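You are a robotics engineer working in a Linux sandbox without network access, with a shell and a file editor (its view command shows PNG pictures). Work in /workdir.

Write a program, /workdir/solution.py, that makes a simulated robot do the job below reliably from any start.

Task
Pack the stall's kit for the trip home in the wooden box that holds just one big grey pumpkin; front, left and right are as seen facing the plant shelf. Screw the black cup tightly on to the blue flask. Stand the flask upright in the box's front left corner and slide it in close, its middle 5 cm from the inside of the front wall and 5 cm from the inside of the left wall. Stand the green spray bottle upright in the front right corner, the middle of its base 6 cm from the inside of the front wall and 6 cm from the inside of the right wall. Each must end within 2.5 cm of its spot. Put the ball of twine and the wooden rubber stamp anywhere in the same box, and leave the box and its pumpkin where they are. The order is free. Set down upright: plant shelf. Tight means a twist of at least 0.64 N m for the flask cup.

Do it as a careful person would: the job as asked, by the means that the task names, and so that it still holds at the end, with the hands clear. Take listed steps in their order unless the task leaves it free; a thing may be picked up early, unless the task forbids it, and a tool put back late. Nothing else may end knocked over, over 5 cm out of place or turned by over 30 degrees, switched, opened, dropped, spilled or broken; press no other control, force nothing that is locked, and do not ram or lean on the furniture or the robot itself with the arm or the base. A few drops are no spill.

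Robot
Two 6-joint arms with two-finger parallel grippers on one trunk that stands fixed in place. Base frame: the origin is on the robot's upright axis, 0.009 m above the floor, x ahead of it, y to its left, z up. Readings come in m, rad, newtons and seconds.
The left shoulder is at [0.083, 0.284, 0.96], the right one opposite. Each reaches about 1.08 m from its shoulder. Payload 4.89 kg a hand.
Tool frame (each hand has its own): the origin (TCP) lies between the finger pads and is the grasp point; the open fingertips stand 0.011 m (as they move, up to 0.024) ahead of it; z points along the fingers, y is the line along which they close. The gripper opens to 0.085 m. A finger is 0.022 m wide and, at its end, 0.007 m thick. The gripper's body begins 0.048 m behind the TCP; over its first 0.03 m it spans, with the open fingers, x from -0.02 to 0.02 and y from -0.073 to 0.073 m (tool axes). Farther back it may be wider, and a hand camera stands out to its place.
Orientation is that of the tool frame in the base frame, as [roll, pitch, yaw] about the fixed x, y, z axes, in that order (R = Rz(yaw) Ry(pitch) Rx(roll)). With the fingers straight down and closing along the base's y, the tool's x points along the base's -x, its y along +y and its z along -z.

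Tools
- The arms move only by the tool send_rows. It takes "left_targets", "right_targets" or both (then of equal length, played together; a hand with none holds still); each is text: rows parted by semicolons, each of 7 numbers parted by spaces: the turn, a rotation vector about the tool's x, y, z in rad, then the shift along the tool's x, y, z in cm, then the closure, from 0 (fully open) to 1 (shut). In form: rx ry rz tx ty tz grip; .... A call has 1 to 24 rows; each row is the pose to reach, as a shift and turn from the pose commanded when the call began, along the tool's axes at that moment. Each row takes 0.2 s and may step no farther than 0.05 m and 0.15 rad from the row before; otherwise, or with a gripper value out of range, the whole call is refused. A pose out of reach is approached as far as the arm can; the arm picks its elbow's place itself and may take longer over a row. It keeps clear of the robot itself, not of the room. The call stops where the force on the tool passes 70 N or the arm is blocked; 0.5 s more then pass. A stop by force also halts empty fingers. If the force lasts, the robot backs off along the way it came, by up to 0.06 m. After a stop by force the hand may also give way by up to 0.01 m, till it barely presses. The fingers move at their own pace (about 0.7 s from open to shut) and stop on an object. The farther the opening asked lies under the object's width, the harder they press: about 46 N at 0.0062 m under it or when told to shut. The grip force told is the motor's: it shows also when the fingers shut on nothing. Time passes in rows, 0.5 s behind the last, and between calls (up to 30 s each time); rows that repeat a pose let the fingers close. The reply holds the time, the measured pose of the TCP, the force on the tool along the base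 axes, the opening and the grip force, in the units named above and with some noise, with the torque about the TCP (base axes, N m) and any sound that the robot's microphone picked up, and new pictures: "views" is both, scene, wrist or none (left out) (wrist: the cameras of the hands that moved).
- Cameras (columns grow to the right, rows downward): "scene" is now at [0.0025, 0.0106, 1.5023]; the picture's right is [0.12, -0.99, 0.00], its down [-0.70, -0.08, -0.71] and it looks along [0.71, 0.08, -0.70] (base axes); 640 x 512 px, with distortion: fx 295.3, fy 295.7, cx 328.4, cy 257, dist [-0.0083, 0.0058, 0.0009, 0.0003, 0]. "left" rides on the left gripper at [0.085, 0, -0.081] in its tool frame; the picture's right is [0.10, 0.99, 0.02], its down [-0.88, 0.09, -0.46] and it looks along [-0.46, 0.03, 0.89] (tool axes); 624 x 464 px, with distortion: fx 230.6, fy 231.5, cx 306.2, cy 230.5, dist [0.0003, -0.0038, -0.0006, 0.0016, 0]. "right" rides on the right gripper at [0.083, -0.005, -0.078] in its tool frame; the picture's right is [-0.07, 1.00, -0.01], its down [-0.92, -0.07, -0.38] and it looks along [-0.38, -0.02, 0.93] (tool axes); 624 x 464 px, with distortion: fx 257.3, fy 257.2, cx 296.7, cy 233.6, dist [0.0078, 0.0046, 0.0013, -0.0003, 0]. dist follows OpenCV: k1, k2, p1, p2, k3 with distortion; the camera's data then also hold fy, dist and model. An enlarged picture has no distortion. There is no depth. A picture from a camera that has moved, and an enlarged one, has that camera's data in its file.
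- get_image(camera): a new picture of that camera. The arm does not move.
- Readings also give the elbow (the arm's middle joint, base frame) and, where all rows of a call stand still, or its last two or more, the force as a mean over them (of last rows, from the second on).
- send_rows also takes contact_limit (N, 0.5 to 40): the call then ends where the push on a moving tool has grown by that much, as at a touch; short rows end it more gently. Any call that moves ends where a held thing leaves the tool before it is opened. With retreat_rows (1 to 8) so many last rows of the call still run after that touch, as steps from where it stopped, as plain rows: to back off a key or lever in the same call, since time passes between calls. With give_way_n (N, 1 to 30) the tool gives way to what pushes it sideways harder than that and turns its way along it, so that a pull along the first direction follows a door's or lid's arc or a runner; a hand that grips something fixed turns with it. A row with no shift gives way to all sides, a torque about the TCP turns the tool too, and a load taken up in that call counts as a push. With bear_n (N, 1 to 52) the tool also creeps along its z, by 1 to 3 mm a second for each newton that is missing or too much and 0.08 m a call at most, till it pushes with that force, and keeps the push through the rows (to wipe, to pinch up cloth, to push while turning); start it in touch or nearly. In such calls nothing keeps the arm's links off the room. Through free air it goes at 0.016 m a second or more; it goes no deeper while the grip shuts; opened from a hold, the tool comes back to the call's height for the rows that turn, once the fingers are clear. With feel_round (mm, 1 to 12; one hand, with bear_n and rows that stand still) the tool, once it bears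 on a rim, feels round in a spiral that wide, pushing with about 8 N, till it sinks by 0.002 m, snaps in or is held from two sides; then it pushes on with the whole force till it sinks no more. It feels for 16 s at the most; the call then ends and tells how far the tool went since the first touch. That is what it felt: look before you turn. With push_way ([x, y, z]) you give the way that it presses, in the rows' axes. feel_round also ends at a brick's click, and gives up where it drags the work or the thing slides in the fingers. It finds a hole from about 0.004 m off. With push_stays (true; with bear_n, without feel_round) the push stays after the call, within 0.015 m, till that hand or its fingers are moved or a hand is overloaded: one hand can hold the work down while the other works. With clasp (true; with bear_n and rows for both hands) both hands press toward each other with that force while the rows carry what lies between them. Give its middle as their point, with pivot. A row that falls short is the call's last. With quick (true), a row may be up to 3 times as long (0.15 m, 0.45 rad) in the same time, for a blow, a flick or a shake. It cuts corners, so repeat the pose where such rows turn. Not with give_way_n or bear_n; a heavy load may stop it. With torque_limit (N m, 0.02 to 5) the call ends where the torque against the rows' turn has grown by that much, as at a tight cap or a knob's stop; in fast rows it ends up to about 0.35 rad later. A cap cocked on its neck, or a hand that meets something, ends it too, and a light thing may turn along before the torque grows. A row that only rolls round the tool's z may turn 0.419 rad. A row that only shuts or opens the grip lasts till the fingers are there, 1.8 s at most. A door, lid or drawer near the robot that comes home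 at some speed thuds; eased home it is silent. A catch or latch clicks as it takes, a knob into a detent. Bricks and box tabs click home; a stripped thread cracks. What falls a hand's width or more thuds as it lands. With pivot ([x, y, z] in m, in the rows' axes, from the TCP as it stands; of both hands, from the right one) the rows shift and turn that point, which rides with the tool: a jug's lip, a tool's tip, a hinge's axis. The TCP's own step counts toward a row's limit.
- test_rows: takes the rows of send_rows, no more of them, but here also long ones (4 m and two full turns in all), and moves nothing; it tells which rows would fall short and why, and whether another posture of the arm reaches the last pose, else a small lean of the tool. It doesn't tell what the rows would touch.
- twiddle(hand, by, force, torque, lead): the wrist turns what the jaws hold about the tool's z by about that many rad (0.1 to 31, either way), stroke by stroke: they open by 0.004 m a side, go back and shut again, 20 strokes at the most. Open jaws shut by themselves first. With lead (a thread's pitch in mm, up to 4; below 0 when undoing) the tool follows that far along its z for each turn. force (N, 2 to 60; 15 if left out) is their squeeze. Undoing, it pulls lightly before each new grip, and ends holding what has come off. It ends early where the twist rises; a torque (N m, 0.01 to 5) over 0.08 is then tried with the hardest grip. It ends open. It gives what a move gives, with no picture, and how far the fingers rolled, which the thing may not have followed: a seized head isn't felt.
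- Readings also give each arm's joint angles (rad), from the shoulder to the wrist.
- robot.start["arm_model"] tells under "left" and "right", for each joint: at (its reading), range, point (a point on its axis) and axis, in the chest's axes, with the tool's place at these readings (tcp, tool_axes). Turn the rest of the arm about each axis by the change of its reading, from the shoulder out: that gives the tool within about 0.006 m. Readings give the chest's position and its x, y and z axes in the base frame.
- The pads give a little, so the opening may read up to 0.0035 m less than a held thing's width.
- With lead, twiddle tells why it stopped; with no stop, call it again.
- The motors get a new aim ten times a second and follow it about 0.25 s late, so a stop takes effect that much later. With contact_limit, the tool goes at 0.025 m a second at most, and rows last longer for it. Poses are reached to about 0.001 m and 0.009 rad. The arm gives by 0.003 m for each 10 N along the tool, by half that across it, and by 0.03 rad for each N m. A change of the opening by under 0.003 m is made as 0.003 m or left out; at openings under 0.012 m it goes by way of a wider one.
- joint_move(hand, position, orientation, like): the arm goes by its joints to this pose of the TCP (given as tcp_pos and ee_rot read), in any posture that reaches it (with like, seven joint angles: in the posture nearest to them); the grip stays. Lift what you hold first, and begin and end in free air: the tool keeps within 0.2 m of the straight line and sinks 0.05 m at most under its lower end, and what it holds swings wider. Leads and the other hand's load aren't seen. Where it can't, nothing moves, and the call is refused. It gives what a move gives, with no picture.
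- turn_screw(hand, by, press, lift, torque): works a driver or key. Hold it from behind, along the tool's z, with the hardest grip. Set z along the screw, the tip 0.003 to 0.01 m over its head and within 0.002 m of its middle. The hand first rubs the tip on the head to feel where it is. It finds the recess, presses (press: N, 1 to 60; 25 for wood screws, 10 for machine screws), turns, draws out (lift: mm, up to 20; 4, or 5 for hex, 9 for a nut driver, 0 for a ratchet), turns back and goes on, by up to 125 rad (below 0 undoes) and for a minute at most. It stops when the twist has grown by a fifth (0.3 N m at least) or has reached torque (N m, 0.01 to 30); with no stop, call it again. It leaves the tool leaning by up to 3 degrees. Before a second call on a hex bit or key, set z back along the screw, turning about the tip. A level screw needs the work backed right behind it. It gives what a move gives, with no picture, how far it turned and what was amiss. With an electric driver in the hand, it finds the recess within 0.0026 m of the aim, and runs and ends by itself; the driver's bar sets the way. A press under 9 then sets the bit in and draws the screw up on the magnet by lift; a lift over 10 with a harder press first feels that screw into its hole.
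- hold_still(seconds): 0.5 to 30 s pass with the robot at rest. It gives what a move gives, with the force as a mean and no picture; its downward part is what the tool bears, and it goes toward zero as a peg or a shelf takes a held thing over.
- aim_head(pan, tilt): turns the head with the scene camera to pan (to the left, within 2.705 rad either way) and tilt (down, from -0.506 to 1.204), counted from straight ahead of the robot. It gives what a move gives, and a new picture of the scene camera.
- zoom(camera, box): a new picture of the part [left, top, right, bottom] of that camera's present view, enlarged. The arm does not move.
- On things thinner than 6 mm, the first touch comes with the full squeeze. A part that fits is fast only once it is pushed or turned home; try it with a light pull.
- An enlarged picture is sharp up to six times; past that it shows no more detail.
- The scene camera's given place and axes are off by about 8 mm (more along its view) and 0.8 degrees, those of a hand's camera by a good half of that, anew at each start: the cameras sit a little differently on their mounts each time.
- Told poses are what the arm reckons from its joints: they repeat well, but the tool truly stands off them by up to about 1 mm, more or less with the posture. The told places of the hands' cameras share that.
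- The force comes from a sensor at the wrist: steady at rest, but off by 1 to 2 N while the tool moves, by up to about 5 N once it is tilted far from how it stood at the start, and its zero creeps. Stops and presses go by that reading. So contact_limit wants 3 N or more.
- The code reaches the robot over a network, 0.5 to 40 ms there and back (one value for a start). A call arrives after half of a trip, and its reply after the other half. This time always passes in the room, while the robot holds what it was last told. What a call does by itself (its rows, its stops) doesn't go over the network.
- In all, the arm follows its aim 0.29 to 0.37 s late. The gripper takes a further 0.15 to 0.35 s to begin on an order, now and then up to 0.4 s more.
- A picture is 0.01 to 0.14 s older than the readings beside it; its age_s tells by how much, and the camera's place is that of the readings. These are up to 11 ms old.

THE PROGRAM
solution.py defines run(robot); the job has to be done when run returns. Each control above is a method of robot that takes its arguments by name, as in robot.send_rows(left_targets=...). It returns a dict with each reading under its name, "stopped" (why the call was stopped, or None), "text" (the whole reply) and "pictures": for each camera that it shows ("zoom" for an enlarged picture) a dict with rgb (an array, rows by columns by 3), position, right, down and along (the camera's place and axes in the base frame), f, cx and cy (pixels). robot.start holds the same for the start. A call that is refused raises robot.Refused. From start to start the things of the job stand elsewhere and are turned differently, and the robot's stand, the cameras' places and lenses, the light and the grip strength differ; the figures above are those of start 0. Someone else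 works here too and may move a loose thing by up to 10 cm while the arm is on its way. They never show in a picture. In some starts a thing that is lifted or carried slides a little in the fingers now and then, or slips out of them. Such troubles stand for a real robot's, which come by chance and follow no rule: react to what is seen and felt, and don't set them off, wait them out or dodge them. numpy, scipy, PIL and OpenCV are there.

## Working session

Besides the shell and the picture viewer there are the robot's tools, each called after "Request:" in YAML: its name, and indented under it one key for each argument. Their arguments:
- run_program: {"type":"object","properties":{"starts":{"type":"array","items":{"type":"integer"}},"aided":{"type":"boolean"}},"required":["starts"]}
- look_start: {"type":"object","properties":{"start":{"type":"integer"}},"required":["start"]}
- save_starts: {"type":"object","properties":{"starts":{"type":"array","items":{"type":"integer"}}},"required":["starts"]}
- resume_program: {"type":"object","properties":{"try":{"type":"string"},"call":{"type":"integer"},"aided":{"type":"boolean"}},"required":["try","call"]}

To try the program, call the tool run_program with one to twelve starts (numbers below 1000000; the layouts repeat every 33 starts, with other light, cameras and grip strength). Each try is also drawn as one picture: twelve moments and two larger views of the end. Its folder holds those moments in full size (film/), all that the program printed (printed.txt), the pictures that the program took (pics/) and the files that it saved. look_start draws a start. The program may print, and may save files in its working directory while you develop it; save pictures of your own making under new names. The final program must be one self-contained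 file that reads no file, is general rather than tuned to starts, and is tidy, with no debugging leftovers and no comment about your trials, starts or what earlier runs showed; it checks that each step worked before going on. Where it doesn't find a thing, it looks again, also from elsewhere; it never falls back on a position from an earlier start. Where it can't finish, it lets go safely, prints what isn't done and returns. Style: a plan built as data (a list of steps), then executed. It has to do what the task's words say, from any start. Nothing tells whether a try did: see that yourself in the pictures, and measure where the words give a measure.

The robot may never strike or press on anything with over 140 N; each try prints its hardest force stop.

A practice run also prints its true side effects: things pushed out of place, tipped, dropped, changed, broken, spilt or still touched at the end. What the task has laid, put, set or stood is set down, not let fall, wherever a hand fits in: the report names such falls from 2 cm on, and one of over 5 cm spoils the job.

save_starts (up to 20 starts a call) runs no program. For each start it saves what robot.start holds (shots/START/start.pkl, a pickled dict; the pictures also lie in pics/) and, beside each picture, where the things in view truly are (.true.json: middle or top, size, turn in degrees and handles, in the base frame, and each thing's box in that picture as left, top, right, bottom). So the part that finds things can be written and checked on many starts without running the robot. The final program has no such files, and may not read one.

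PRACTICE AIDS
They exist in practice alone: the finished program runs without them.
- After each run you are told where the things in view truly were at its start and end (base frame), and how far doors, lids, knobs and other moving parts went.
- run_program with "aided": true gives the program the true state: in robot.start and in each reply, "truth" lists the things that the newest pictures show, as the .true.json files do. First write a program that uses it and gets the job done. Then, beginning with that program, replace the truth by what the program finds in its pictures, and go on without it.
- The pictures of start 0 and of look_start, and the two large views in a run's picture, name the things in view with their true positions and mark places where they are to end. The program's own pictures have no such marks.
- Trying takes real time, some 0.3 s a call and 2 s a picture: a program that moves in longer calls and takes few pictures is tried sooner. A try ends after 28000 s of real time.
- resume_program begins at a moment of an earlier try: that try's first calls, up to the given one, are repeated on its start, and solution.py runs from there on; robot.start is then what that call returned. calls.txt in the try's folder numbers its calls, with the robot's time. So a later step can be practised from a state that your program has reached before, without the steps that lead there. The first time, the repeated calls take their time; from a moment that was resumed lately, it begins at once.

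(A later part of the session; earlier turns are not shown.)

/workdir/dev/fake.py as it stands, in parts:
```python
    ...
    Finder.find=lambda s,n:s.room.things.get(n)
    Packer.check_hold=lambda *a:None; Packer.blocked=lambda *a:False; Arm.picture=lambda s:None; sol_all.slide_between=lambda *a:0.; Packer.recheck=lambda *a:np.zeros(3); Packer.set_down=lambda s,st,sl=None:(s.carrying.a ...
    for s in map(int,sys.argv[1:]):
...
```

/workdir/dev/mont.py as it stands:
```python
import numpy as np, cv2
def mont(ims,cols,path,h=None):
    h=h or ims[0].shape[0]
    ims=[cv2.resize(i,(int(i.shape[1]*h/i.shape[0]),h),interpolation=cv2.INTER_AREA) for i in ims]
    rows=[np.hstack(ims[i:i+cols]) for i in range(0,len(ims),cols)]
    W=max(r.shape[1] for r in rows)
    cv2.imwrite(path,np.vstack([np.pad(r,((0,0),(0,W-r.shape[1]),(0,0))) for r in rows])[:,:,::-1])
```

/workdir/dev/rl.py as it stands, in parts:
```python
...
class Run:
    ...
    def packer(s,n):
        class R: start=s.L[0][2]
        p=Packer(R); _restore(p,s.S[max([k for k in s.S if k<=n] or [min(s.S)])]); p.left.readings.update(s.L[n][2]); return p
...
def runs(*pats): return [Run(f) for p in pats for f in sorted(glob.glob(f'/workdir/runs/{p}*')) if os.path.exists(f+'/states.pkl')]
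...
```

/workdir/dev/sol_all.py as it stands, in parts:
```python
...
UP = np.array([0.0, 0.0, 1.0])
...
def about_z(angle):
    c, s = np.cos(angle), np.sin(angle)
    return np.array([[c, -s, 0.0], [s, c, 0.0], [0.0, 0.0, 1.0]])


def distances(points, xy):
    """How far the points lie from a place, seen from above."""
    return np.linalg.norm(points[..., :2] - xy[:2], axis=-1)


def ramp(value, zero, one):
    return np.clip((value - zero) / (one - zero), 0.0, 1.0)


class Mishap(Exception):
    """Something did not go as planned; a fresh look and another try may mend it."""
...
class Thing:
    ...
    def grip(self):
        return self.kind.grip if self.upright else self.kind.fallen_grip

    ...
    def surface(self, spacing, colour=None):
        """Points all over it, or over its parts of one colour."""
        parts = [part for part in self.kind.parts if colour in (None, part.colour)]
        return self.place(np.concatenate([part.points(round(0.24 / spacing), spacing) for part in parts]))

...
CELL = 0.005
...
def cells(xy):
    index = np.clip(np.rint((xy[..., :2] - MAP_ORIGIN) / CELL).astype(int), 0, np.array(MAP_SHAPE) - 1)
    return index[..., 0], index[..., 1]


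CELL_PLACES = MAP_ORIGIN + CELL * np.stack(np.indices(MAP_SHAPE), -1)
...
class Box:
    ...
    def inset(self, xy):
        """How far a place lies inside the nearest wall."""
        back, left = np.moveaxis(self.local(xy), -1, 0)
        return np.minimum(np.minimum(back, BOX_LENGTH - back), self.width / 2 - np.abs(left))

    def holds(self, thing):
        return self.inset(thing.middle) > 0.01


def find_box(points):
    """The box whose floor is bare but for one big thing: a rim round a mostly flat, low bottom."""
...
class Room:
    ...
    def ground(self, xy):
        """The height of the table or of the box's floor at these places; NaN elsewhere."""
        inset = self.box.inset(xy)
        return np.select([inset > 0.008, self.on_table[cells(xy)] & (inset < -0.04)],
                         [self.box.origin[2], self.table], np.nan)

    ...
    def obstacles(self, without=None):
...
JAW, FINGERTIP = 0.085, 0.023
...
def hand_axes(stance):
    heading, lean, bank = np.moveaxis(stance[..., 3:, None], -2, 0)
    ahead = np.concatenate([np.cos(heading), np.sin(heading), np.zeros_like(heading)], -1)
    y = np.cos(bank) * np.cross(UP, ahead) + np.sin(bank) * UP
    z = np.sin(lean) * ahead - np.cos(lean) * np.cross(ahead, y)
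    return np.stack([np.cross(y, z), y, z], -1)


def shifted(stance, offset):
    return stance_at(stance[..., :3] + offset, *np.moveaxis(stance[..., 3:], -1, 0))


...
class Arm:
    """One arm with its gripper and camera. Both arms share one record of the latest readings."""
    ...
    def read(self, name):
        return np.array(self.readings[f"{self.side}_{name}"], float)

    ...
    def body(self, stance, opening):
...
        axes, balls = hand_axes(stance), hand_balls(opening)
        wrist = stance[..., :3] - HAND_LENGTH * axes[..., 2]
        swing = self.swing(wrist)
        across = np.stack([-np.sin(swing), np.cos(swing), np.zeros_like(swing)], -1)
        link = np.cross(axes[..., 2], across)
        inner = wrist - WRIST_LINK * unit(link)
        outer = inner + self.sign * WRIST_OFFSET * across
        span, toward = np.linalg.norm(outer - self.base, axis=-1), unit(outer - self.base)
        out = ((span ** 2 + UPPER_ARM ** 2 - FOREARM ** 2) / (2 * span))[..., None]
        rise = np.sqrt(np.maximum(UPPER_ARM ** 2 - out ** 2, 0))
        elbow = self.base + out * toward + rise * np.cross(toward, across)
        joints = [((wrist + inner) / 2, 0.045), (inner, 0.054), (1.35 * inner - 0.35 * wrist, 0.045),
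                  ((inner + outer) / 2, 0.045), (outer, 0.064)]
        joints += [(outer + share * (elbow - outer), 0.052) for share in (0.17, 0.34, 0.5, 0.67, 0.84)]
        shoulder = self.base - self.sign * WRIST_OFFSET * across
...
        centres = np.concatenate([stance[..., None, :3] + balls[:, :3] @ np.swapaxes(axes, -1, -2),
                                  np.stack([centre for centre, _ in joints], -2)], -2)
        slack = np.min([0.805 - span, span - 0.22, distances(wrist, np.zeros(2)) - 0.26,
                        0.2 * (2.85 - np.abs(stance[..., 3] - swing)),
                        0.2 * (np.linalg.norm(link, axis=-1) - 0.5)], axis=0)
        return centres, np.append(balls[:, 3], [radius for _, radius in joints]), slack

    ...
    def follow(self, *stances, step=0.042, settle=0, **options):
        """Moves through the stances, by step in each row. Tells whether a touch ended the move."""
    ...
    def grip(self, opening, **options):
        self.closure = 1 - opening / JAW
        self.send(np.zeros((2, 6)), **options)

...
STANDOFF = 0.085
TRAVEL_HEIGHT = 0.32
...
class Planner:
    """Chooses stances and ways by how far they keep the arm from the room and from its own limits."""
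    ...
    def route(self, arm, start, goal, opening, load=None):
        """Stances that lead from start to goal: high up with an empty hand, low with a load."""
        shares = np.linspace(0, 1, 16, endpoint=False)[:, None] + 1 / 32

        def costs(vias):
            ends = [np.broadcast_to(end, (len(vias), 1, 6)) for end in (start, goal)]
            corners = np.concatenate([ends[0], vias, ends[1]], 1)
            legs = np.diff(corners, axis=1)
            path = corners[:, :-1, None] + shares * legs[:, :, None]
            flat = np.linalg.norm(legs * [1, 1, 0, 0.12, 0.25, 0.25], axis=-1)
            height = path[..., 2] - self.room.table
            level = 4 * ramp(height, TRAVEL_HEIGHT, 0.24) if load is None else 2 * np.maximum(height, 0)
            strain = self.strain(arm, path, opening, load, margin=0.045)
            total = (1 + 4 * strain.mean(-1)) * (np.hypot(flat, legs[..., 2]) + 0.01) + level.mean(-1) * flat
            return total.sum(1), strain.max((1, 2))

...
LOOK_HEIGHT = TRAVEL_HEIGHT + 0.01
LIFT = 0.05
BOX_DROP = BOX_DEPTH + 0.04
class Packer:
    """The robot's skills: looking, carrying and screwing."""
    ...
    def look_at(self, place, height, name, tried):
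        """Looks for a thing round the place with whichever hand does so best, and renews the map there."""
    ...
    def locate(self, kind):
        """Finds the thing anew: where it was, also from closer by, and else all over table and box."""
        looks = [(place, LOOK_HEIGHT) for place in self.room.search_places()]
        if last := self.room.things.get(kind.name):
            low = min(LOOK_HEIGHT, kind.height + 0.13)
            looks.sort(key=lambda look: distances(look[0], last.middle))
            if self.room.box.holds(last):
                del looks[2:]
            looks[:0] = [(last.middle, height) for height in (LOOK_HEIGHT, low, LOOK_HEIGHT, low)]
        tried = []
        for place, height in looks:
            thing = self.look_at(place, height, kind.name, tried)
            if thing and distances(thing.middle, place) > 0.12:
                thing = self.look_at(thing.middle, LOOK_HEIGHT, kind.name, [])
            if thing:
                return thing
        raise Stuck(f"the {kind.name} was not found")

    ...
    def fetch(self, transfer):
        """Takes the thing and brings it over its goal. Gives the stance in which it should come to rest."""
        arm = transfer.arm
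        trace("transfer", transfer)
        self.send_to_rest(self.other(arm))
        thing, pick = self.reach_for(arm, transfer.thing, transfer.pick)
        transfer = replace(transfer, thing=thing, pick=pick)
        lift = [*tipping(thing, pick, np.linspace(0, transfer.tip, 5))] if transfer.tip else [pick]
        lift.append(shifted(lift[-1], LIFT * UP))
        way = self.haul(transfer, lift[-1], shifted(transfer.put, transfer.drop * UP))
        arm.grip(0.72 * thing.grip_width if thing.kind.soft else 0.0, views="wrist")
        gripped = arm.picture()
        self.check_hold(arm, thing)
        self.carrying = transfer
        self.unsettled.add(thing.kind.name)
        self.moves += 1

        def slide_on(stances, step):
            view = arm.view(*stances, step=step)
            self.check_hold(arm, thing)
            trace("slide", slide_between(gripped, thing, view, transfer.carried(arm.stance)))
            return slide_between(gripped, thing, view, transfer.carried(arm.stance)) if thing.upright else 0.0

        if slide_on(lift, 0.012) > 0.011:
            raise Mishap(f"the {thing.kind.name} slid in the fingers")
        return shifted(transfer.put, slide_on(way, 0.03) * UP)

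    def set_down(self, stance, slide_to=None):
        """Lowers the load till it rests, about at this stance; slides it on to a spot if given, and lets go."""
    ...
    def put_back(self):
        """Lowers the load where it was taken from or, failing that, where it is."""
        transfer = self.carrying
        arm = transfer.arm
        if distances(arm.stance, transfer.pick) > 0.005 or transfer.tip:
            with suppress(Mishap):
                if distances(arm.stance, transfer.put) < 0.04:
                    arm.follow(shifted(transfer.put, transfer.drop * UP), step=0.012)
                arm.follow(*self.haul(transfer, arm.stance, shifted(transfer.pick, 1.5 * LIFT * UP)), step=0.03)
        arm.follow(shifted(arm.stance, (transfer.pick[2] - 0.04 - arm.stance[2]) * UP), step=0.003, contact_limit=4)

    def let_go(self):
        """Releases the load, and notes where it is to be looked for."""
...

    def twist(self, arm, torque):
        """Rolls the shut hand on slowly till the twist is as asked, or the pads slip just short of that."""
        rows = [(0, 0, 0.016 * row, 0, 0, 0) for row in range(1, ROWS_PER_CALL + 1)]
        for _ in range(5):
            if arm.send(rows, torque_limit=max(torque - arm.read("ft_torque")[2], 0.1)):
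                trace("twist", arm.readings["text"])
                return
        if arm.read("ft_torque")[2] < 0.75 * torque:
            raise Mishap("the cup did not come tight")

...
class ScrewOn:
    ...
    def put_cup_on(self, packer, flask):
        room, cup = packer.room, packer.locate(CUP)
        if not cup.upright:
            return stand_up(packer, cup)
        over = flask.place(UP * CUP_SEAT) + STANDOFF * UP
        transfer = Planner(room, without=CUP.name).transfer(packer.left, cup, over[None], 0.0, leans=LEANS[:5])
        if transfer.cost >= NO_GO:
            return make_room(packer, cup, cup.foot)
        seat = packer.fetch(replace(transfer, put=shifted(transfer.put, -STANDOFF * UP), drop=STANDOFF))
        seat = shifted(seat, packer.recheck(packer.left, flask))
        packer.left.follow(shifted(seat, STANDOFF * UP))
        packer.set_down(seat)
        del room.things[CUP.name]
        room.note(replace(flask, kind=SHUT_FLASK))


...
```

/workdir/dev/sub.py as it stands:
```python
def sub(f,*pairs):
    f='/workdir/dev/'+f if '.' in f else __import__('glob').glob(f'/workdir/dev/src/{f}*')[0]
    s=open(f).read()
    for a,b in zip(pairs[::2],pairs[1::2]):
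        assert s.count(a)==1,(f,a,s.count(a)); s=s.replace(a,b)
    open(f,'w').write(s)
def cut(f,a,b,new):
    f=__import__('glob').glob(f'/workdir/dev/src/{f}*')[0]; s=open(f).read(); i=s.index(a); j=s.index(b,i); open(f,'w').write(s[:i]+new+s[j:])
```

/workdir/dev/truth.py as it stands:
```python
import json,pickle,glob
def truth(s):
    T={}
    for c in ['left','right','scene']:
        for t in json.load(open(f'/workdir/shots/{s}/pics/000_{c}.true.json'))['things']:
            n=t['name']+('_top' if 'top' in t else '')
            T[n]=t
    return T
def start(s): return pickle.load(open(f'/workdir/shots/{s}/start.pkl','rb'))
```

View /tmp/a.png

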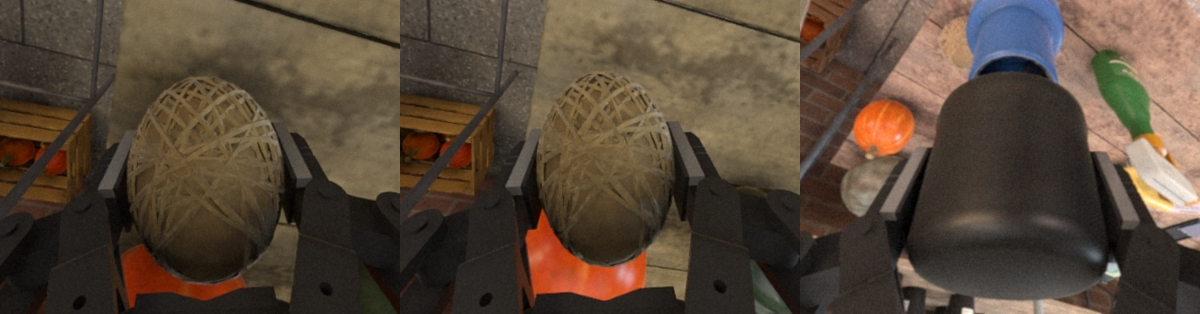

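```bash
cd /workdir/dev; cat > e.py <<'E'
from sub import *
sub('60','''        joints += [(elbow, 0.085), (shoulder + (elbow - self.base) / 2, 0.08), (shoulder, 0.085)]
''','''        joints += [(elbow, 0.085)] + [(shoulder + share * (elbow - self.base), 0.085) for share in (0.0, 0.5, 1.0)]
''','''        slack = np.min([0.805 - span, span - 0.22, distances(wrist, np.zeros(2)) - 0.26,
''','''        slack = np.min([0.805 - span, span - 0.22,
                        distances(wrist, np.zeros(2)) - 0.26, distances(wrist, self.base) - 0.235,
''','''    def holds(self, thing):
        if thing.kind.soft:
            return self.read("grip_force") > 2
        return abs(self.opening - thing.grip_width) < 0.012
''','''    def squeeze(self, thing):
        """Shuts the fingers on a rigid thing; on a soft one they close step by step till they press it firmly."""
        for share in (0.72, 0.66, 0.6, 0.54, 0.48) if thing.kind.soft else (0.0,):
            if share * thing.grip_width < (1 - self.closure) * JAW - 0.001:
                self.grip(share * thing.grip_width, views="wrist")
                if self.read("grip_force") > 11:
                    break

    def holds(self, thing):
        if not thing.kind.soft:
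            return abs(self.opening - thing.grip_width) < 0.012
        if self.read("grip_force") < 5:
            self.squeeze(thing)
        return self.read("grip_force") > 2
''')
sub('80','''        arm.grip(0.72 * thing.grip_width if thing.kind.soft else 0.0, views="wrist")
''','''        arm.squeeze(thing)
''','''    def twist(self''','''    def slip_over(self, arm, seat):
        """Lowers the cup over the flask's rim, a little more to each side while it catches. Gives the seat found."""
        for radius, angle in [(0.0, 0.0), *((0.0016, 1.05 * k) for k in range(6)), *((0.003, 0.7 * k) for k in range(9))]:
            stance = shifted(seat, radius * about_z(angle)[:, 0])
            clear = shifted(arm.stance, 0.005 * UP)
            arm.follow(clear, shifted(stance, (clear[2] - seat[2]) * UP))
            if not arm.follow(shifted(stance, 0.03 * UP), step=0.005, contact_limit=6):
                return stance
        raise Mishap("the cup would not go over the flask's rim")

    def twist(self''','''            thing = self.look_at(place, height, kind.name, tried)
            if thing and distances(thing.middle, place) > 0.12:
                thing = self.look_at(thing.middle, LOOK_HEIGHT, kind.name, [])
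            if thing:
                return thing
''','''            with suppress(Mishap):
                thing = self.look_at(place, height, kind.name, tried)
                if thing and distances(thing.middle, place) > 0.12:
                    thing = self.look_at(thing.middle, LOOK_HEIGHT, kind.name, [])
                if thing:
                    return thing
''')
sub('90','''        packer.left.follow(shifted(seat, STANDOFF * UP))
        packer.set_down(seat)
''','''        packer.set_down(packer.slip_over(packer.left, seat))
''')
sub('70','''high up with an empty hand, low with a load."""
''','''high up with an empty hand; with a load, low over table and box."""
        brink = ramp(ndimage.distance_transform_edt(np.isfinite(self.room.ground(CELL_PLACES))) * CELL, 0.1, 0.02)
''','''            level = 4 * ramp(height, TRAVEL_HEIGHT, 0.24) if load is None else 2 * np.maximum(height, 0)
''','''            if load is None:
                level = 4 * ramp(height, TRAVEL_HEIGHT, 0.24)
            else:
                level = 2 * np.maximum(height, 0) + 5 * brink[cells(path)]
''')
sub('fake.py','Packer.check_hold=','Packer.slip_over=lambda s,a,st:st; Arm.squeeze=lambda s,t:s.grip(t.grip_width); Packer.check_hold=')
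E
python e.py; cat > t2.py <<'E'
from rl import *
ims=[]
for r in runs('018')[:9]:
    im=None
    for n,k,s in r.ev[::-1]:
        if k=='transfer':
            p=r.packer(n); room=p.room; name=re.match(r'\w+ (.*) pick',s)[1]; pick,put=[np.array(x.split(),float) for x in re.findall(r'\[(.*?)\]',s)]
            if room.box.inset(put)<0 or room.box.inset(pick)>0: continue
            arm=getattr(p,s.split()[0]); t=room.things[name]
            if im is None: H=room.obstacles(); im=cv2.applyColorMap(np.clip((H-room.table+.05)/.3*255,0,255).astype(np.uint8),cv2.COLORMAP_BONE); im[~np.isfinite(room.ground(CELL_PLACES))]//=2; im=cv2.resize(im,None,fx=1.5,fy=1.5)
            W=[shifted(pick,LIFT*UP)]; W+=Planner(room,name).route(arm,W[0],shifted(put,BOX_DROP*UP),t.grip_width,(t.surface(.025)-pick[:3])@hand_axes(pick)); W=np.array(W)
            cv2.polylines(im,[(1.5*np.column_stack(cells(W)[::-1])).astype(np.int32)],False,{'f':(255,128,0),'s':(0,255,0),'b':(0,255,255),'r':(0,0,255)}[name[0]])
            if name[0] in 'fs': print(name[0],(100*(W[1:4,2]-pick[2])).round(),end=' ')
    ims.append(im[50:260,130:450][::-1,::-1])
cv2.imwrite('/tmp/a.png',np.vstack([np.hstack(ims[k:k+3]) for k in range(0,9,3)]))
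E
python t2.py
```

```text
s [10. 19. 17.] f [ 7. 12. 14.] s [ 6. 16. 18.] f [ 7. 14. 15.] s [ 5. 17. 17.] f [ 5. 14. 15.] s [11. 16. 18.] f [ 6. 15. 15.] s [ 4.  8. 16.] f [ 5. 12. 15.] s [ 6. 13. 15.] f [ 6. 10. 15.] s [ 6. 16. 17.] f [ 5. 12. 15.] s [10. 19. 20.] f [ 5. 10. 16.] s [15. 20. 23.] f [ 8. 14. 15.] 
```

```bash
cd /workdir/dev; ls; wc -l src/*; ls /workdir/runs | tail -15
```

```text
a.jpg
a.png
b.jpg
base0.py
build.sh
cache0.pkl
cache1.pkl
cache13.pkl
cache16.pkl
cache18.pkl
cache2.pkl
cache21.pkl
cache22.pkl
cache28.pkl
cache4.pkl
cache6.pkl
cache7.pkl
calls.py
e.py
ev.py
fake.py
fake2.py
fp.py
fp2.py
load.py
m0.jpg
m1.jpg
m2.jpg
mkres.py
mleft0.jpg
mont.py
mounts005.pkl
mounts006.pkl
mright0.jpg
rl.py
sl.py
sol_all.py
src
sub.py
summ.py
t1.py
t2.py
t3.py
t4.py
t_ly.py
t_mass.py
t_r2.py
t_right.py
t_under.py
truth.py
wrap.py
x1.py
   40 src/10_head.py
  144 src/15_things.py
  131 src/20_view.py
   70 src/30_stereo.py
  207 src/40_room.py
  297 src/50_find.py
  173 src/60_arm.py
  223 src/70_plan.py
  311 src/80_skills.py
  229 src/90_steps.py
 1825 total
015_start3
016_start3
017_start3
018_start10
018_start12
018_start14
018_start17
018_start19
018_start20
018_start23
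018_start24
018_start39
018_start46
018_start51
018_start55
```

View /tmp/a.png

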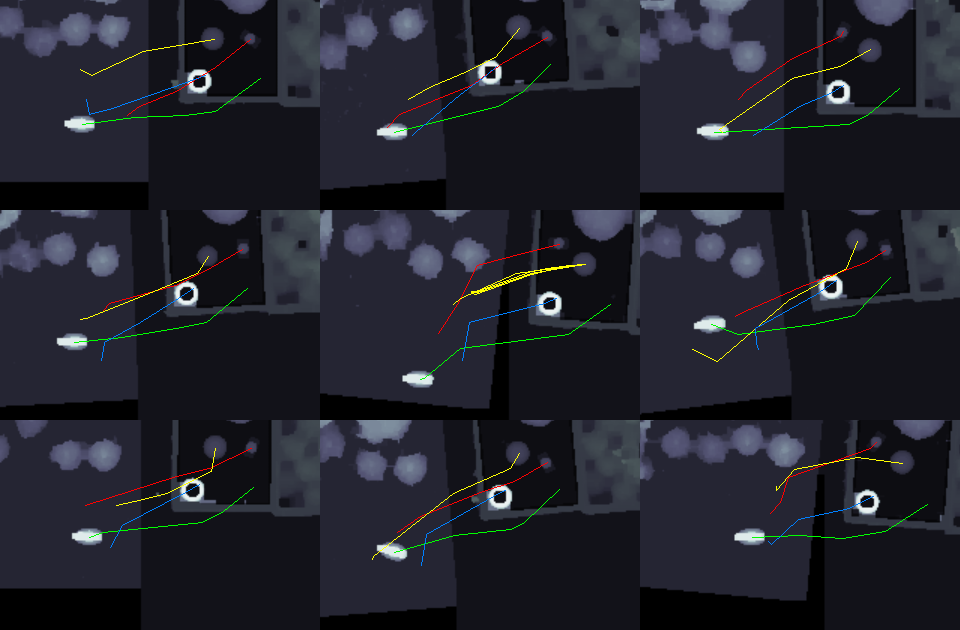

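```bash
cd /workdir/dev; cat src/10_head.py src/15_things.py src/40_room.py src/60_arm.py
```

```text
import itertools
from contextlib import suppress
from dataclasses import dataclass, field, replace

import cv2
import numpy as np
from scipy import ndimage
from scipy.optimize import least_squares
from scipy.sparse import coo_matrix
from scipy.sparse.csgraph import connected_components
from scipy.spatial import cKDTree
from scipy.spatial.transform import Rotation

UP = np.array([0.0, 0.0, 1.0])


def unit(v):
    return v / np.maximum(np.linalg.norm(v, axis=-1, keepdims=True), 1e-12)


def about_z(angle):
    c, s = np.cos(angle), np.sin(angle)
    return np.array([[c, -s, 0.0], [s, c, 0.0], [0.0, 0.0, 1.0]])


def distances(points, xy):
    """How far the points lie from a place, seen from above."""
    return np.linalg.norm(points[..., :2] - xy[:2], axis=-1)


def ramp(value, zero, one):
    return np.clip((value - zero) / (one - zero), 0.0, 1.0)


class Mishap(Exception):
    """Something did not go as planned; a fresh look and another try may mend it."""


class Stuck(Mishap):
    """A step can't go on as things stand."""


# ---------------------------------------------------------------- the things

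@dataclass(frozen=True)
class Part:
    """A convex stack of rings, with its colour if that is plain.

    A ring is its height, half length, half width and lengthwise offset.
    The rings are ellipses at a power of 2 and grow boxier above it.
    """
    colour: str
    rings: tuple
    power: float = 2.0

    def raised(self, height):
        return replace(self, rings=tuple((ring[0] + height, *ring[1:]) for ring in self.rings))

    def points(self, count=40, spacing=1.0):
        """Points round each ring, and round more rings put in between at that spacing."""
        known = np.array(self.rings).T
        heights = np.union1d(known[0], np.arange(known[0, 0], known[0, -1], spacing))[:, None]
        long, wide, offset = (np.interp(heights, known[0], size) for size in known[1:])
        angle = np.linspace(0, 2 * np.pi, count, endpoint=False)
        x, y = [np.cos(angle), np.sin(angle)] / np.linalg.norm([np.cos(angle), np.sin(angle)], self.power, 0)
        return np.stack(np.broadcast_arrays(long * x + offset, wide * y, heights), -1).reshape(-1, 3)


def turned(colour, *profile):
    """A round part, from pairs of height and radius."""
    return Part(colour, tuple((height, radius, radius, 0) for height, radius in profile))


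@dataclass(frozen=True)
class Grip:
    height: float
    width: float


@dataclass(frozen=True, eq=False)
class Kind:
    """A thing's parts, from its foot up, and where the fingers take it when it stands and when it lies."""
    name: str
    parts: tuple
    grip: Grip
    fallen_grip: Grip
    flat_sided: bool = False
    soft: bool = False

    @property
    def height(self):
        return self.parts[-1].rings[-1][0]


CUP_SEAT = 0.199
CUP_SHELL = turned("black", (0.001, 0.037), (0.058, 0.033), (0.064, 0.0305), (0.066, 0.026))
FLASK_BODY = (turned(None, (0.0, 0.038), (0.014, 0.038)),
              turned("blue", (0.014, 0.0375), (0.19, 0.0375), (0.197, 0.032)))

CUP = Kind("cup", (CUP_SHELL,), Grip(0.034, 0.072), Grip(0.034, 0.072))
FLASK = Kind("flask", (*FLASK_BODY, turned("blue", (0.197, 0.0285), (0.251, 0.0285))),
             Grip(0.225, 0.057), Grip(0.15, 0.075))
SHUT_FLASK = Kind("flask", (*FLASK_BODY, CUP_SHELL.raised(CUP_SEAT)), Grip(0.234, 0.072), Grip(0.15, 0.075))
SPRAY = Kind("spray bottle",
             (Part("green", ((0.002, 0.038, 0.023, 0), (0.01, 0.041, 0.026, 0), (0.075, 0.041, 0.026, 0),
                             (0.095, 0.035, 0.024, 0), (0.138, 0.015, 0.015, 0)), 2.6),
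              turned("green", (0.138, 0.014), (0.162, 0.014)),
              turned(None, (0.162, 0.017), (0.19, 0.017)),
              Part(None, ((0.155, 0.006, 0.007, 0.042), (0.219, 0.012, 0.008, 0.045)), 8),
              Part("white", ((0.187, 0.008, 0.0118, -0.033), (0.202, 0.041, 0.0118, 0.004),
                             (0.223, 0.0365, 0.0118, 0.008)), 12)),
             Grip(0.21, 0.024), Grip(0.148, 0.028), flat_sided=True)
TWINE = Kind("ball of twine",
             (turned("tan", *((0.0342 * (1 - np.cos(a)), 0.036 * np.sin(a))
                              for a in np.linspace(0.05, np.pi - 0.05, 9))),),
             Grip(0.033, 0.072), Grip(0.033, 0.072), soft=True)
STAMP = Kind("rubber stamp",
             (Part("tan", ((0.0, 0.031, 0.016, 0), (0.017, 0.031, 0.016, 0)), 12),
              turned("tan", (0.018, 0.008), (0.062, 0.0155), (0.073, 0.011), (0.078, 0.003))),
             Grip(0.057, 0.031), Grip(0.012, 0.06))


@dataclass(frozen=True, eq=False)
class Thing:
    """A thing as last seen: the middle of its foot, its axes (z from foot to top) and its scale."""
    kind: Kind
    foot: np.ndarray
    axes: np.ndarray
    scale: float = 1.0

    @property
    def upright(self):
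        return self.axes[2, 2] > 0.95

    @property
    def yaw(self):
        """The direction in which it is long, seen from above."""
        x, y, _ = self.axes[:, 0 if self.upright else 2]
        return np.arctan2(y, x)

    @property
    def sided(self):
        """Whether the fingers have to close across that direction."""
        return self.kind.flat_sided or not self.upright

    @property
    def bottom(self):
        return self.surface(0.02)[:, 2].min()

    @property
    def radius(self):
        return distances(self.surface(0.02), self.grip_point).max()

    @property
    def middle(self):
        return self.place(UP * self.kind.height / 2)

    @property
    def grip(self):
        return self.kind.grip if self.upright else self.kind.fallen_grip

    @property
    def grip_point(self):
        return self.place(UP * self.grip.height)

    @property
    def grip_width(self):
        return self.scale * self.grip.width

    def place(self, local):
        return self.foot + self.scale * local @ self.axes.T

    def surface(self, spacing, colour=None):
        """Points all over it, or over its parts of one colour."""
        parts = [part for part in self.kind.parts if colour in (None, part.colour)]
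        return self.place(np.concatenate([part.points(round(0.24 / spacing), spacing) for part in parts]))

    def carried(self, before, after):
        """The thing once the hand that holds it has gone from one stance to another."""
        turn = hand_axes(after) @ hand_axes(before).T
        return replace(self, foot=after[:3] + turn @ (self.foot - before[:3]), axes=turn @ self.axes)

    def resting_at(self, height):
        return replace(self, foot=self.foot + (height - self.bottom) * UP)


# ---------------------------------------------------------------- the room

CELL = 0.005
MAP_ORIGIN = np.array([0.15, -0.95])
MAP_SHAPE = (260, 400)
BOX_LENGTH, BOX_WIDTH, BOX_DEPTH = 0.483, 0.311, 0.125
BOX_END_WALL, BOX_SIDE_WALL = 0.016, 0.01
NO_GO = 100.0


def cells(xy):
    index = np.clip(np.rint((xy[..., :2] - MAP_ORIGIN) / CELL).astype(int), 0, np.array(MAP_SHAPE) - 1)
    return index[..., 0], index[..., 1]


CELL_PLACES = MAP_ORIGIN + CELL * np.stack(np.indices(MAP_SHAPE), -1)


def top_heights(points):
    """The highest well-supported point over each map cell; -1 where there is none."""
    points = points[(points[:, 2] > 0.4) & (points[:, 2] < 1.3)]
    index = (*cells(points), ((points[:, 2] - 0.4) / (2 * CELL)).astype(int))
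    filled = np.zeros((*MAP_SHAPE, 91), np.float32)
    filled[index] = 1
    points = points[ndimage.uniform_filter(filled, (5, 5, 3))[index] * 75 > 6.5]
    tops = np.full(MAP_SHAPE, -1.0, np.float32)
    np.maximum.at(tops, cells(points), points[:, 2])
    tops[[0, -1]] = tops[:, [0, -1]] = -1.0
    return tops


def mean_heights(points):
    """The mean height of the points over each map cell and its neighbours."""
    index = np.ravel_multi_index(cells(points), MAP_SHAPE)
    total, count = (cv2.blur(np.bincount(index, weights, np.prod(MAP_SHAPE)).reshape(MAP_SHAPE) * 1.0, (3, 3))
                    for weights in (points[:, 2], None))
    return total / np.maximum(count, 0.1)


def flat_levels(points):
    """Heights at which many points lie, the most common first."""
    counts, edges = np.histogram(points[:, 2], np.arange(0.45, 1.1, 0.002))
    counts = ndimage.gaussian_filter1d(counts.astype(float), 2)
    peaks = np.nonzero((counts == ndimage.maximum_filter1d(counts, 15)) & (counts > 0.1 * counts.max()))[0]
    return [float(np.median(points[np.abs(points[:, 2] - edges[k]) < 0.01, 2]))
            for k in peaks[np.argsort(-counts[peaks])]]


@dataclass(frozen=True)
class Box:
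    """The box, by the middle of its front wall's inside foot; x runs to the back, y to the left."""
    origin: np.ndarray
    yaw: float
    width: float

    def local(self, xy):
        return (xy[..., :2] - self.origin[:2]) @ about_z(self.yaw)[:2, :2]

    def spot(self, back, left):
        return self.origin + about_z(self.yaw) @ [back, left, 0.0]

    def inset(self, xy):
        """How far a place lies inside the nearest wall."""
        back, left = np.moveaxis(self.local(xy), -1, 0)
        return np.minimum(np.minimum(back, BOX_LENGTH - back), self.width / 2 - np.abs(left))

    def holds(self, thing):
        return self.inset(thing.middle) > 0.01


def find_box(points):
    """The box whose floor is bare but for one big thing: a rim round a mostly flat, low bottom."""
    tops = top_heights(points)[::2, ::2]
    offsets = 2 * CELL * (np.stack(np.indices((111, 111)), -1) - 55)
    best, best_score = None, 1.0
    for level in flat_levels(points)[:3]:
        bottom = (np.abs(tops - level) < 0.015).astype(np.float32)
        rim = (np.abs(cv2.dilate(tops, np.ones((2, 2))) - level - BOX_DEPTH) < 0.03).astype(np.float32)
        for yaw in np.radians(np.arange(-30, 31, 2)):
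            inset = Box(np.zeros(3), yaw, BOX_WIDTH).inset(offsets)
            score = sum(cv2.filter2D(image, -1, mask / mask.sum(), borderType=cv2.BORDER_CONSTANT)
                        for image, mask in ((bottom, inset > 0.01), (rim, np.abs(inset + 0.005) < 0.006)))
            i, j = np.unravel_index(score.argmax(), score.shape)
            if score[i, j] > best_score:
                best, best_score = Box(np.append(CELL_PLACES[2 * i, 2 * j], level), yaw, BOX_WIDTH), score[i, j]
    return best and fit_walls(best, points)


def fit_walls(box, points):
    """Fits the box's front and side walls to the points on their faces."""
    inset, height = box.inset(points), points[:, 2] - box.origin[2]
    floor = np.median(points[(inset > 0.03) & (np.abs(height) < 0.015), 2])
    walls = points[(inset < 0.02) & (inset > -0.03) & (height > 0.02) & (height < BOX_DEPTH + 0.01)]
    walls = walls[box.local(walls)[:, 0] < 0.7 * BOX_LENGTH]
    walls = walls[np.unique(np.rint(walls / 0.003), axis=0, return_index=True)[1]]
    on_rim = walls[:, 2] - floor > BOX_DEPTH - 0.008

    def misses(values):
        back, left = Box(np.array([*values[:2], floor]), *values[2:]).local(walls).T
        front = np.abs(back + BOX_END_WALL / 2) - np.where(on_rim, 0.0, BOX_END_WALL / 2)
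        side = np.abs(left) - values[3] / 2 - np.where(on_rim, BOX_SIDE_WALL / 2, 0.0)
        return np.where(np.abs(front) < np.abs(side), front, side)

    values = least_squares(misses, [*box.origin[:2], box.yaw, box.width], loss="soft_l1", f_scale=0.004).x
    return Box(np.array([*values[:2], floor]), *values[2:])


class Room:
    """What is known of the work place: table, box, a map of heights, and where the things are."""

    def __init__(self, table, box):
        self.table, self.box = table, box
        self.levels = np.where(box.inset(CELL_PLACES) > 0, box.origin[2], table).astype(np.float32)
        self.heights = np.full(MAP_SHAPE, -1.0, np.float32)
        self.on_table = np.zeros(MAP_SHAPE, bool)
        self.wares = np.zeros(MAP_SHAPE, bool)
        self.things = {}

    def absorb(self, points):
        """Raises the map to what was seen, and lowers it where bare ground has come into view."""
        tops = top_heights(points[points[:, 2] < self.table + 0.38])
        means = mean_heights(points[np.abs(points[:, 2] - self.table) < 0.07])
        bare = (np.abs(means - self.levels) < 0.008) & (np.abs(tops - self.levels) < 0.025)
        self.heights = np.where(bare, self.levels, np.maximum(self.heights, tops))
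        for thing in self.things.values():
            self.note(thing)
        level = cv2.morphologyEx((np.abs(self.heights - self.table) < 0.012).astype(np.uint8),
                                 cv2.MORPH_CLOSE, np.ones((3, 3)))
        patches, count = ndimage.label(cv2.morphologyEx(level, cv2.MORPH_OPEN, np.ones((7, 7))))
        if count:
            largest = patches == np.bincount(patches.ravel())[1:].argmax() + 1
            outline = cv2.boxPoints(cv2.minAreaRect(cv2.findNonZero(largest.astype(np.uint8))))
            top = cv2.fillConvexPoly(np.zeros(MAP_SHAPE, np.uint8), outline.astype(np.int32), 1)
            self.on_table = cv2.dilate(top, np.ones((13, 13))) > 0

    def ground(self, xy):
        """The height of the table or of the box's floor at these places; NaN elsewhere."""
        inset = self.box.inset(xy)
        return np.select([inset > 0.008, self.on_table[cells(xy)] & (inset < -0.04)],
                         [self.box.origin[2], self.table], np.nan)

    def footprint(self, thing, margin):
        """The map cells under the thing and within a margin round it."""
        corners = cv2.convexHull(np.column_stack(cells(thing.surface(0.01))[::-1]).astype(np.int32))
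        outside = cv2.fillConvexPoly(np.ones(MAP_SHAPE, np.uint8), corners, 0)
        return cv2.distanceTransform(outside, cv2.DIST_L2, 5) * CELL <= margin

    def note(self, thing):
        """Keeps the thing's place; the map holds only what is not known as a thing."""
        self.things[thing.kind.name] = thing
        ground = self.ground(CELL_PLACES)
        under = self.footprint(thing, 0.016) & np.isfinite(ground)
        self.heights[under] = ground[under]

    def others(self, thing):
        return [other for name, other in self.things.items() if name != thing.kind.name]

    def mark_wares(self):
        """Takes all that now stands about, and is not known as a thing, for the stall's wares."""
        self.wares = ndimage.binary_closing(self.heights > self.ground(CELL_PLACES) + 0.02, iterations=2)

    def obstacles(self, without=None):
        """Heights of all that stands about, but for the thing of that name.

        Only the aisle in front of the table is taken to be free below the table's height.
        """
        inset = self.box.inset(CELL_PLACES)
        floor = self.box.origin[2]
        heights = np.maximum(self.heights, self.levels)
        aisle = ~np.logical_or.accumulate(self.on_table) & self.on_table.any(0) & (inset < -0.06)
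        heights[aisle] = self.heights[aisle]
        heights[(inset > 0) & (inset < 0.012)] = floor
        heights[(inset <= 0) & (inset > -BOX_END_WALL)] = floor + BOX_DEPTH
        for name, thing in self.things.items():
            if name != without:
                points = thing.surface(0.004)
                np.maximum.at(heights, cells(points), points[:, 2])
        return cv2.morphologyEx(heights, cv2.MORPH_CLOSE, np.ones((5, 5)))

    def from_edge(self, xy):
        """How far these places lie in from the table's edge; far, if they are in the box."""
        inset = ndimage.distance_transform_edt(self.on_table) * CELL - 0.03
        return np.where(self.box.inset(xy) > 0, 1.0, inset[cells(xy)])

    def table_spots(self, radius):
        """Places on the table, well in from its edges, that were seen to be bare that far round."""
        bare = ndimage.uniform_filter(1.0 * (np.abs(self.heights - self.table) < 0.007), int(2 * radius / CELL))
        good = (self.from_edge(CELL_PLACES) > radius + 0.025) & (bare > 0.6)
        places = CELL_PLACES[::5, ::5][good[::5, ::5]]
        return np.column_stack([places, np.full(len(places), self.table)])

    def crowding(self, thing, spots):
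        """A cost for each spot by how near the thing would stand to others there, or to the table's edge."""
        taken = self.obstacles(thing.kind.name) > self.levels + 0.027
        taken &= ndimage.uniform_filter(1.0 * taken, 5) > 0.3
        for other in self.others(thing):
            taken |= self.footprint(other, 0.0)
        gap = ndimage.distance_transform_edt(~taken)[cells(spots)] * CELL - thing.radius
        brink = ramp(self.from_edge(spots), 0.16, 0.06) * (3 if thing.kind is TWINE else 1)
        return 4 * ramp(gap, 0.035, 0.01) + NO_GO * (gap < 0.01) + brink

    def search_places(self):
        """Places to look at so as to see the whole box and the table."""
        grid = CELL_PLACES[25::44, ::44][self.on_table[25::44, ::44]]
        return [self.box.spot(0.1, 0.0), self.box.spot(0.3, 0.0), *(np.append(xy, self.table) for xy in grid)]


# ---------------------------------------------------------------- the arms
# A stance is six numbers: the TCP's place, the hand's heading, its lean toward that heading and its bank about it.

JAW, FINGERTIP = 0.085, 0.023
UPPER_ARM, FOREARM, WRIST_OFFSET, WRIST_LINK, HAND_LENGTH = 0.425, 0.392, 0.134, 0.1, 0.242
ROWS_PER_CALL = 24


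def stance_at(place, heading, lean, bank=0.0):
    return np.stack(np.broadcast_arrays(*np.moveaxis(place, -1, 0), heading, lean, bank), -1)


def hand_axes(stance):
    heading, lean, bank = np.moveaxis(stance[..., 3:, None], -2, 0)
    ahead = np.concatenate([np.cos(heading), np.sin(heading), np.zeros_like(heading)], -1)
    y = np.cos(bank) * np.cross(UP, ahead) + np.sin(bank) * UP
    z = np.sin(lean) * ahead - np.cos(lean) * np.cross(ahead, y)
    return np.stack([np.cross(y, z), y, z], -1)


def shifted(stance, offset):
    return stance_at(stance[..., :3] + offset, *np.moveaxis(stance[..., 3:], -1, 0))


def backed(stance, distance):
    return shifted(stance, -distance * hand_axes(stance)[..., 2])


def hand_balls(opening):
    """Balls (x, y, z, radius) in the tool frame that cover the gripper, its camera and the last joint."""
    balls = [(0.085, 0, -0.08, 0.03), (0.06, 0, -0.115, 0.026), (0, 0, -0.075, 0.027),
             (0, 0, -0.11, 0.042), (0, 0, -0.15, 0.042), (0, 0, -0.19, 0.044),
             (0, 0, -HAND_LENGTH, 0.052), (0, 0, -0.275, 0.045)]
    for side in (-1, 1):
        balls += [(0, side * (opening / 2 + 0.002), 0.002, 0.011),
                  (0, side * (opening / 2 + 0.006), -0.016, 0.014),
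                  (0, side * (opening / 2 + 0.011), -0.04, 0.02),
                  (0, side * 0.048, -0.065, 0.025), (0, side * 0.03, -0.095, 0.028)]
    return np.array(balls)


class Arm:
    """One arm with its gripper and camera. Both arms share one record of the latest readings."""

    def __init__(self, robot, side, readings):
        self.robot, self.side, self.readings = robot, side, readings
        self.sign = 1 if side == "left" else -1
        self.base = np.add(readings["chest position"], readings["arm_model"][side]["point"][0])
        self.rest = np.array([0.42, 0.62 * self.sign, 1.2, 0.5 * self.sign, 0.0, 0.0])
        self.closure = 0.0
        self.mount = np.zeros(6)
        self.white = np.ones(3)

    def read(self, name):
        return np.array(self.readings[f"{self.side}_{name}"], float)

    @property
    def opening(self):
        return float(self.read("gripper_width"))

    @property
    def axes(self):
        return Rotation.from_euler("xyz", self.read("ee_rot")).as_matrix()

    @property
    def stance(self):
        place, (x, y, z) = self.read("tcp_pos"), self.axes.T
        swing = self.swing(place - HAND_LENGTH * z)
        heading = swing + (np.arctan2(-y[0], y[1]) - swing + np.pi) % (2 * np.pi) - np.pi
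        ahead = about_z(heading)[:, 0]
        return stance_at(place, heading, np.arctan2(z @ ahead, -x @ ahead), np.arcsin(y[2]))

    def swing(self, wrist):
        """The direction of the arm's plane when the wrist is there."""
        x, y = np.moveaxis(wrist - self.base, -1, 0)[:2]
        return np.arctan2(y, x) + self.sign * np.arcsin(WRIST_OFFSET / np.maximum(np.hypot(x, y), 0.14))

    def body(self, stance, opening):
        """Centres and radii of balls that cover hand and arm, and the slack to the arm's limits."""
        axes, balls = hand_axes(stance), hand_balls(opening)
        wrist = stance[..., :3] - HAND_LENGTH * axes[..., 2]
        swing = self.swing(wrist)
        across = np.stack([-np.sin(swing), np.cos(swing), np.zeros_like(swing)], -1)
        link = np.cross(axes[..., 2], across)
        inner = wrist - WRIST_LINK * unit(link)
        outer = inner + self.sign * WRIST_OFFSET * across
        span, toward = np.linalg.norm(outer - self.base, axis=-1), unit(outer - self.base)
        out = ((span ** 2 + UPPER_ARM ** 2 - FOREARM ** 2) / (2 * span))[..., None]
        rise = np.sqrt(np.maximum(UPPER_ARM ** 2 - out ** 2, 0))
        elbow = self.base + out * toward + rise * np.cross(toward, across)
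        joints = [((wrist + inner) / 2, 0.045), (inner, 0.054), (1.35 * inner - 0.35 * wrist, 0.045),
                  ((inner + outer) / 2, 0.045), (outer, 0.064)]
        joints += [(outer + share * (elbow - outer), 0.052) for share in (0.17, 0.34, 0.5, 0.67, 0.84)]
        shoulder = self.base - self.sign * WRIST_OFFSET * across
        joints += [(elbow, 0.085)] + [(shoulder + share * (elbow - self.base), 0.085) for share in (0.0, 0.5, 1.0)]
        centres = np.concatenate([stance[..., None, :3] + balls[:, :3] @ np.swapaxes(axes, -1, -2),
                                  np.stack([centre for centre, _ in joints], -2)], -2)
        slack = np.min([0.805 - span, span - 0.22,
                        distances(wrist, np.zeros(2)) - 0.26, distances(wrist, self.base) - 0.235,
                        0.2 * (2.85 - np.abs(stance[..., 3] - swing)),
                        0.2 * (np.linalg.norm(link, axis=-1) - 0.5)], axis=0)
        return centres, np.append(balls[:, 3], [radius for _, radius in joints]), slack

    def call(self, control, **arguments):
        try:
            reply = getattr(self.robot, control)(**arguments)
        except self.robot.Refused as refusal:
            raise Mishap(f"the {self.side} arm refused: {refusal}") from refusal
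        self.readings.update(reply)
        return reply

    def send(self, rows, **options):
        """Sends rows of turn and shift. Tells whether a limit of force or torque ended them."""
        text = "; ".join(" ".join(f"{value:.5f}" for value in (*row, self.closure)) for row in rows)
        stopped = self.call("send_rows", **{f"{self.side}_targets": text}, **options)["stopped"]
        if stopped and "asked" not in stopped:
            raise Mishap(stopped)
        return bool(stopped)

    def follow(self, *stances, step=0.042, settle=0, **options):
        """Moves through the stances, by step in each row. Tells whether a touch ended the move."""
        path = [self.stance]
        for stance in stances:
            change = stance - path[-1]
            length = max(np.linalg.norm(change[:3]), 0.34 * np.linalg.norm(change[3:]))
            path += list(np.linspace(path[-1], stance, int(length / step) + 2)[1:])
        path = np.array(path[1:] + path[-1:] * settle)
        for rows in np.array_split(path, -(-len(path) // ROWS_PER_CALL)):
            turns = Rotation.from_matrix(self.axes.T @ hand_axes(rows)).as_rotvec()
            shifts = 100 * (rows[:, :3] - self.read("tcp_pos")) @ self.axes
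            if self.send(np.hstack([turns, shifts]), **options):
                return True
            miss = self.stance - rows[-1]
            if np.linalg.norm(miss[:3]) > 0.015 or np.linalg.norm(miss[3:]) > 0.08:
                raise Mishap(f"the {self.side} arm fell short")
        return False

    def grip(self, opening, **options):
        self.closure = 1 - opening / JAW
        self.send(np.zeros((2, 6)), **options)

    def squeeze(self, thing):
        """Shuts the fingers on a rigid thing; on a soft one they close step by step till they press it firmly."""
        for share in (0.72, 0.66, 0.6, 0.54, 0.48) if thing.kind.soft else (0.0,):
            if share * thing.grip_width < (1 - self.closure) * JAW - 0.001:
                self.grip(share * thing.grip_width, views="wrist")
                if self.read("grip_force") > 11:
                    break

    def holds(self, thing):
        if not thing.kind.soft:
            return abs(self.opening - thing.grip_width) < 0.012
        if self.read("grip_force") < 5:
            self.squeeze(thing)
        return self.read("grip_force") > 2

    def picture(self):
        """The view that came with the last call."""
        return View(self.readings["pictures"][self.side], self.mount, self.read("tcp_pos"), self.axes,
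                    self.opening)

    def view(self, *stances, **options):
        """Moves through the stances, comes to rest and takes a picture."""
        self.follow(*stances, settle=4, views="wrist", **options)
        return self.picture()

    def triangle(self, stance, span):
        """Three pictures from round the stance, span apart."""
        x, y, _ = hand_axes(stance).T
        upward = -x if stance[4] > 0.1 else x
        return [self.view(shifted(stance, span * offset)) for offset in (-y / 2, y / 2, 0.87 * upward)]
```

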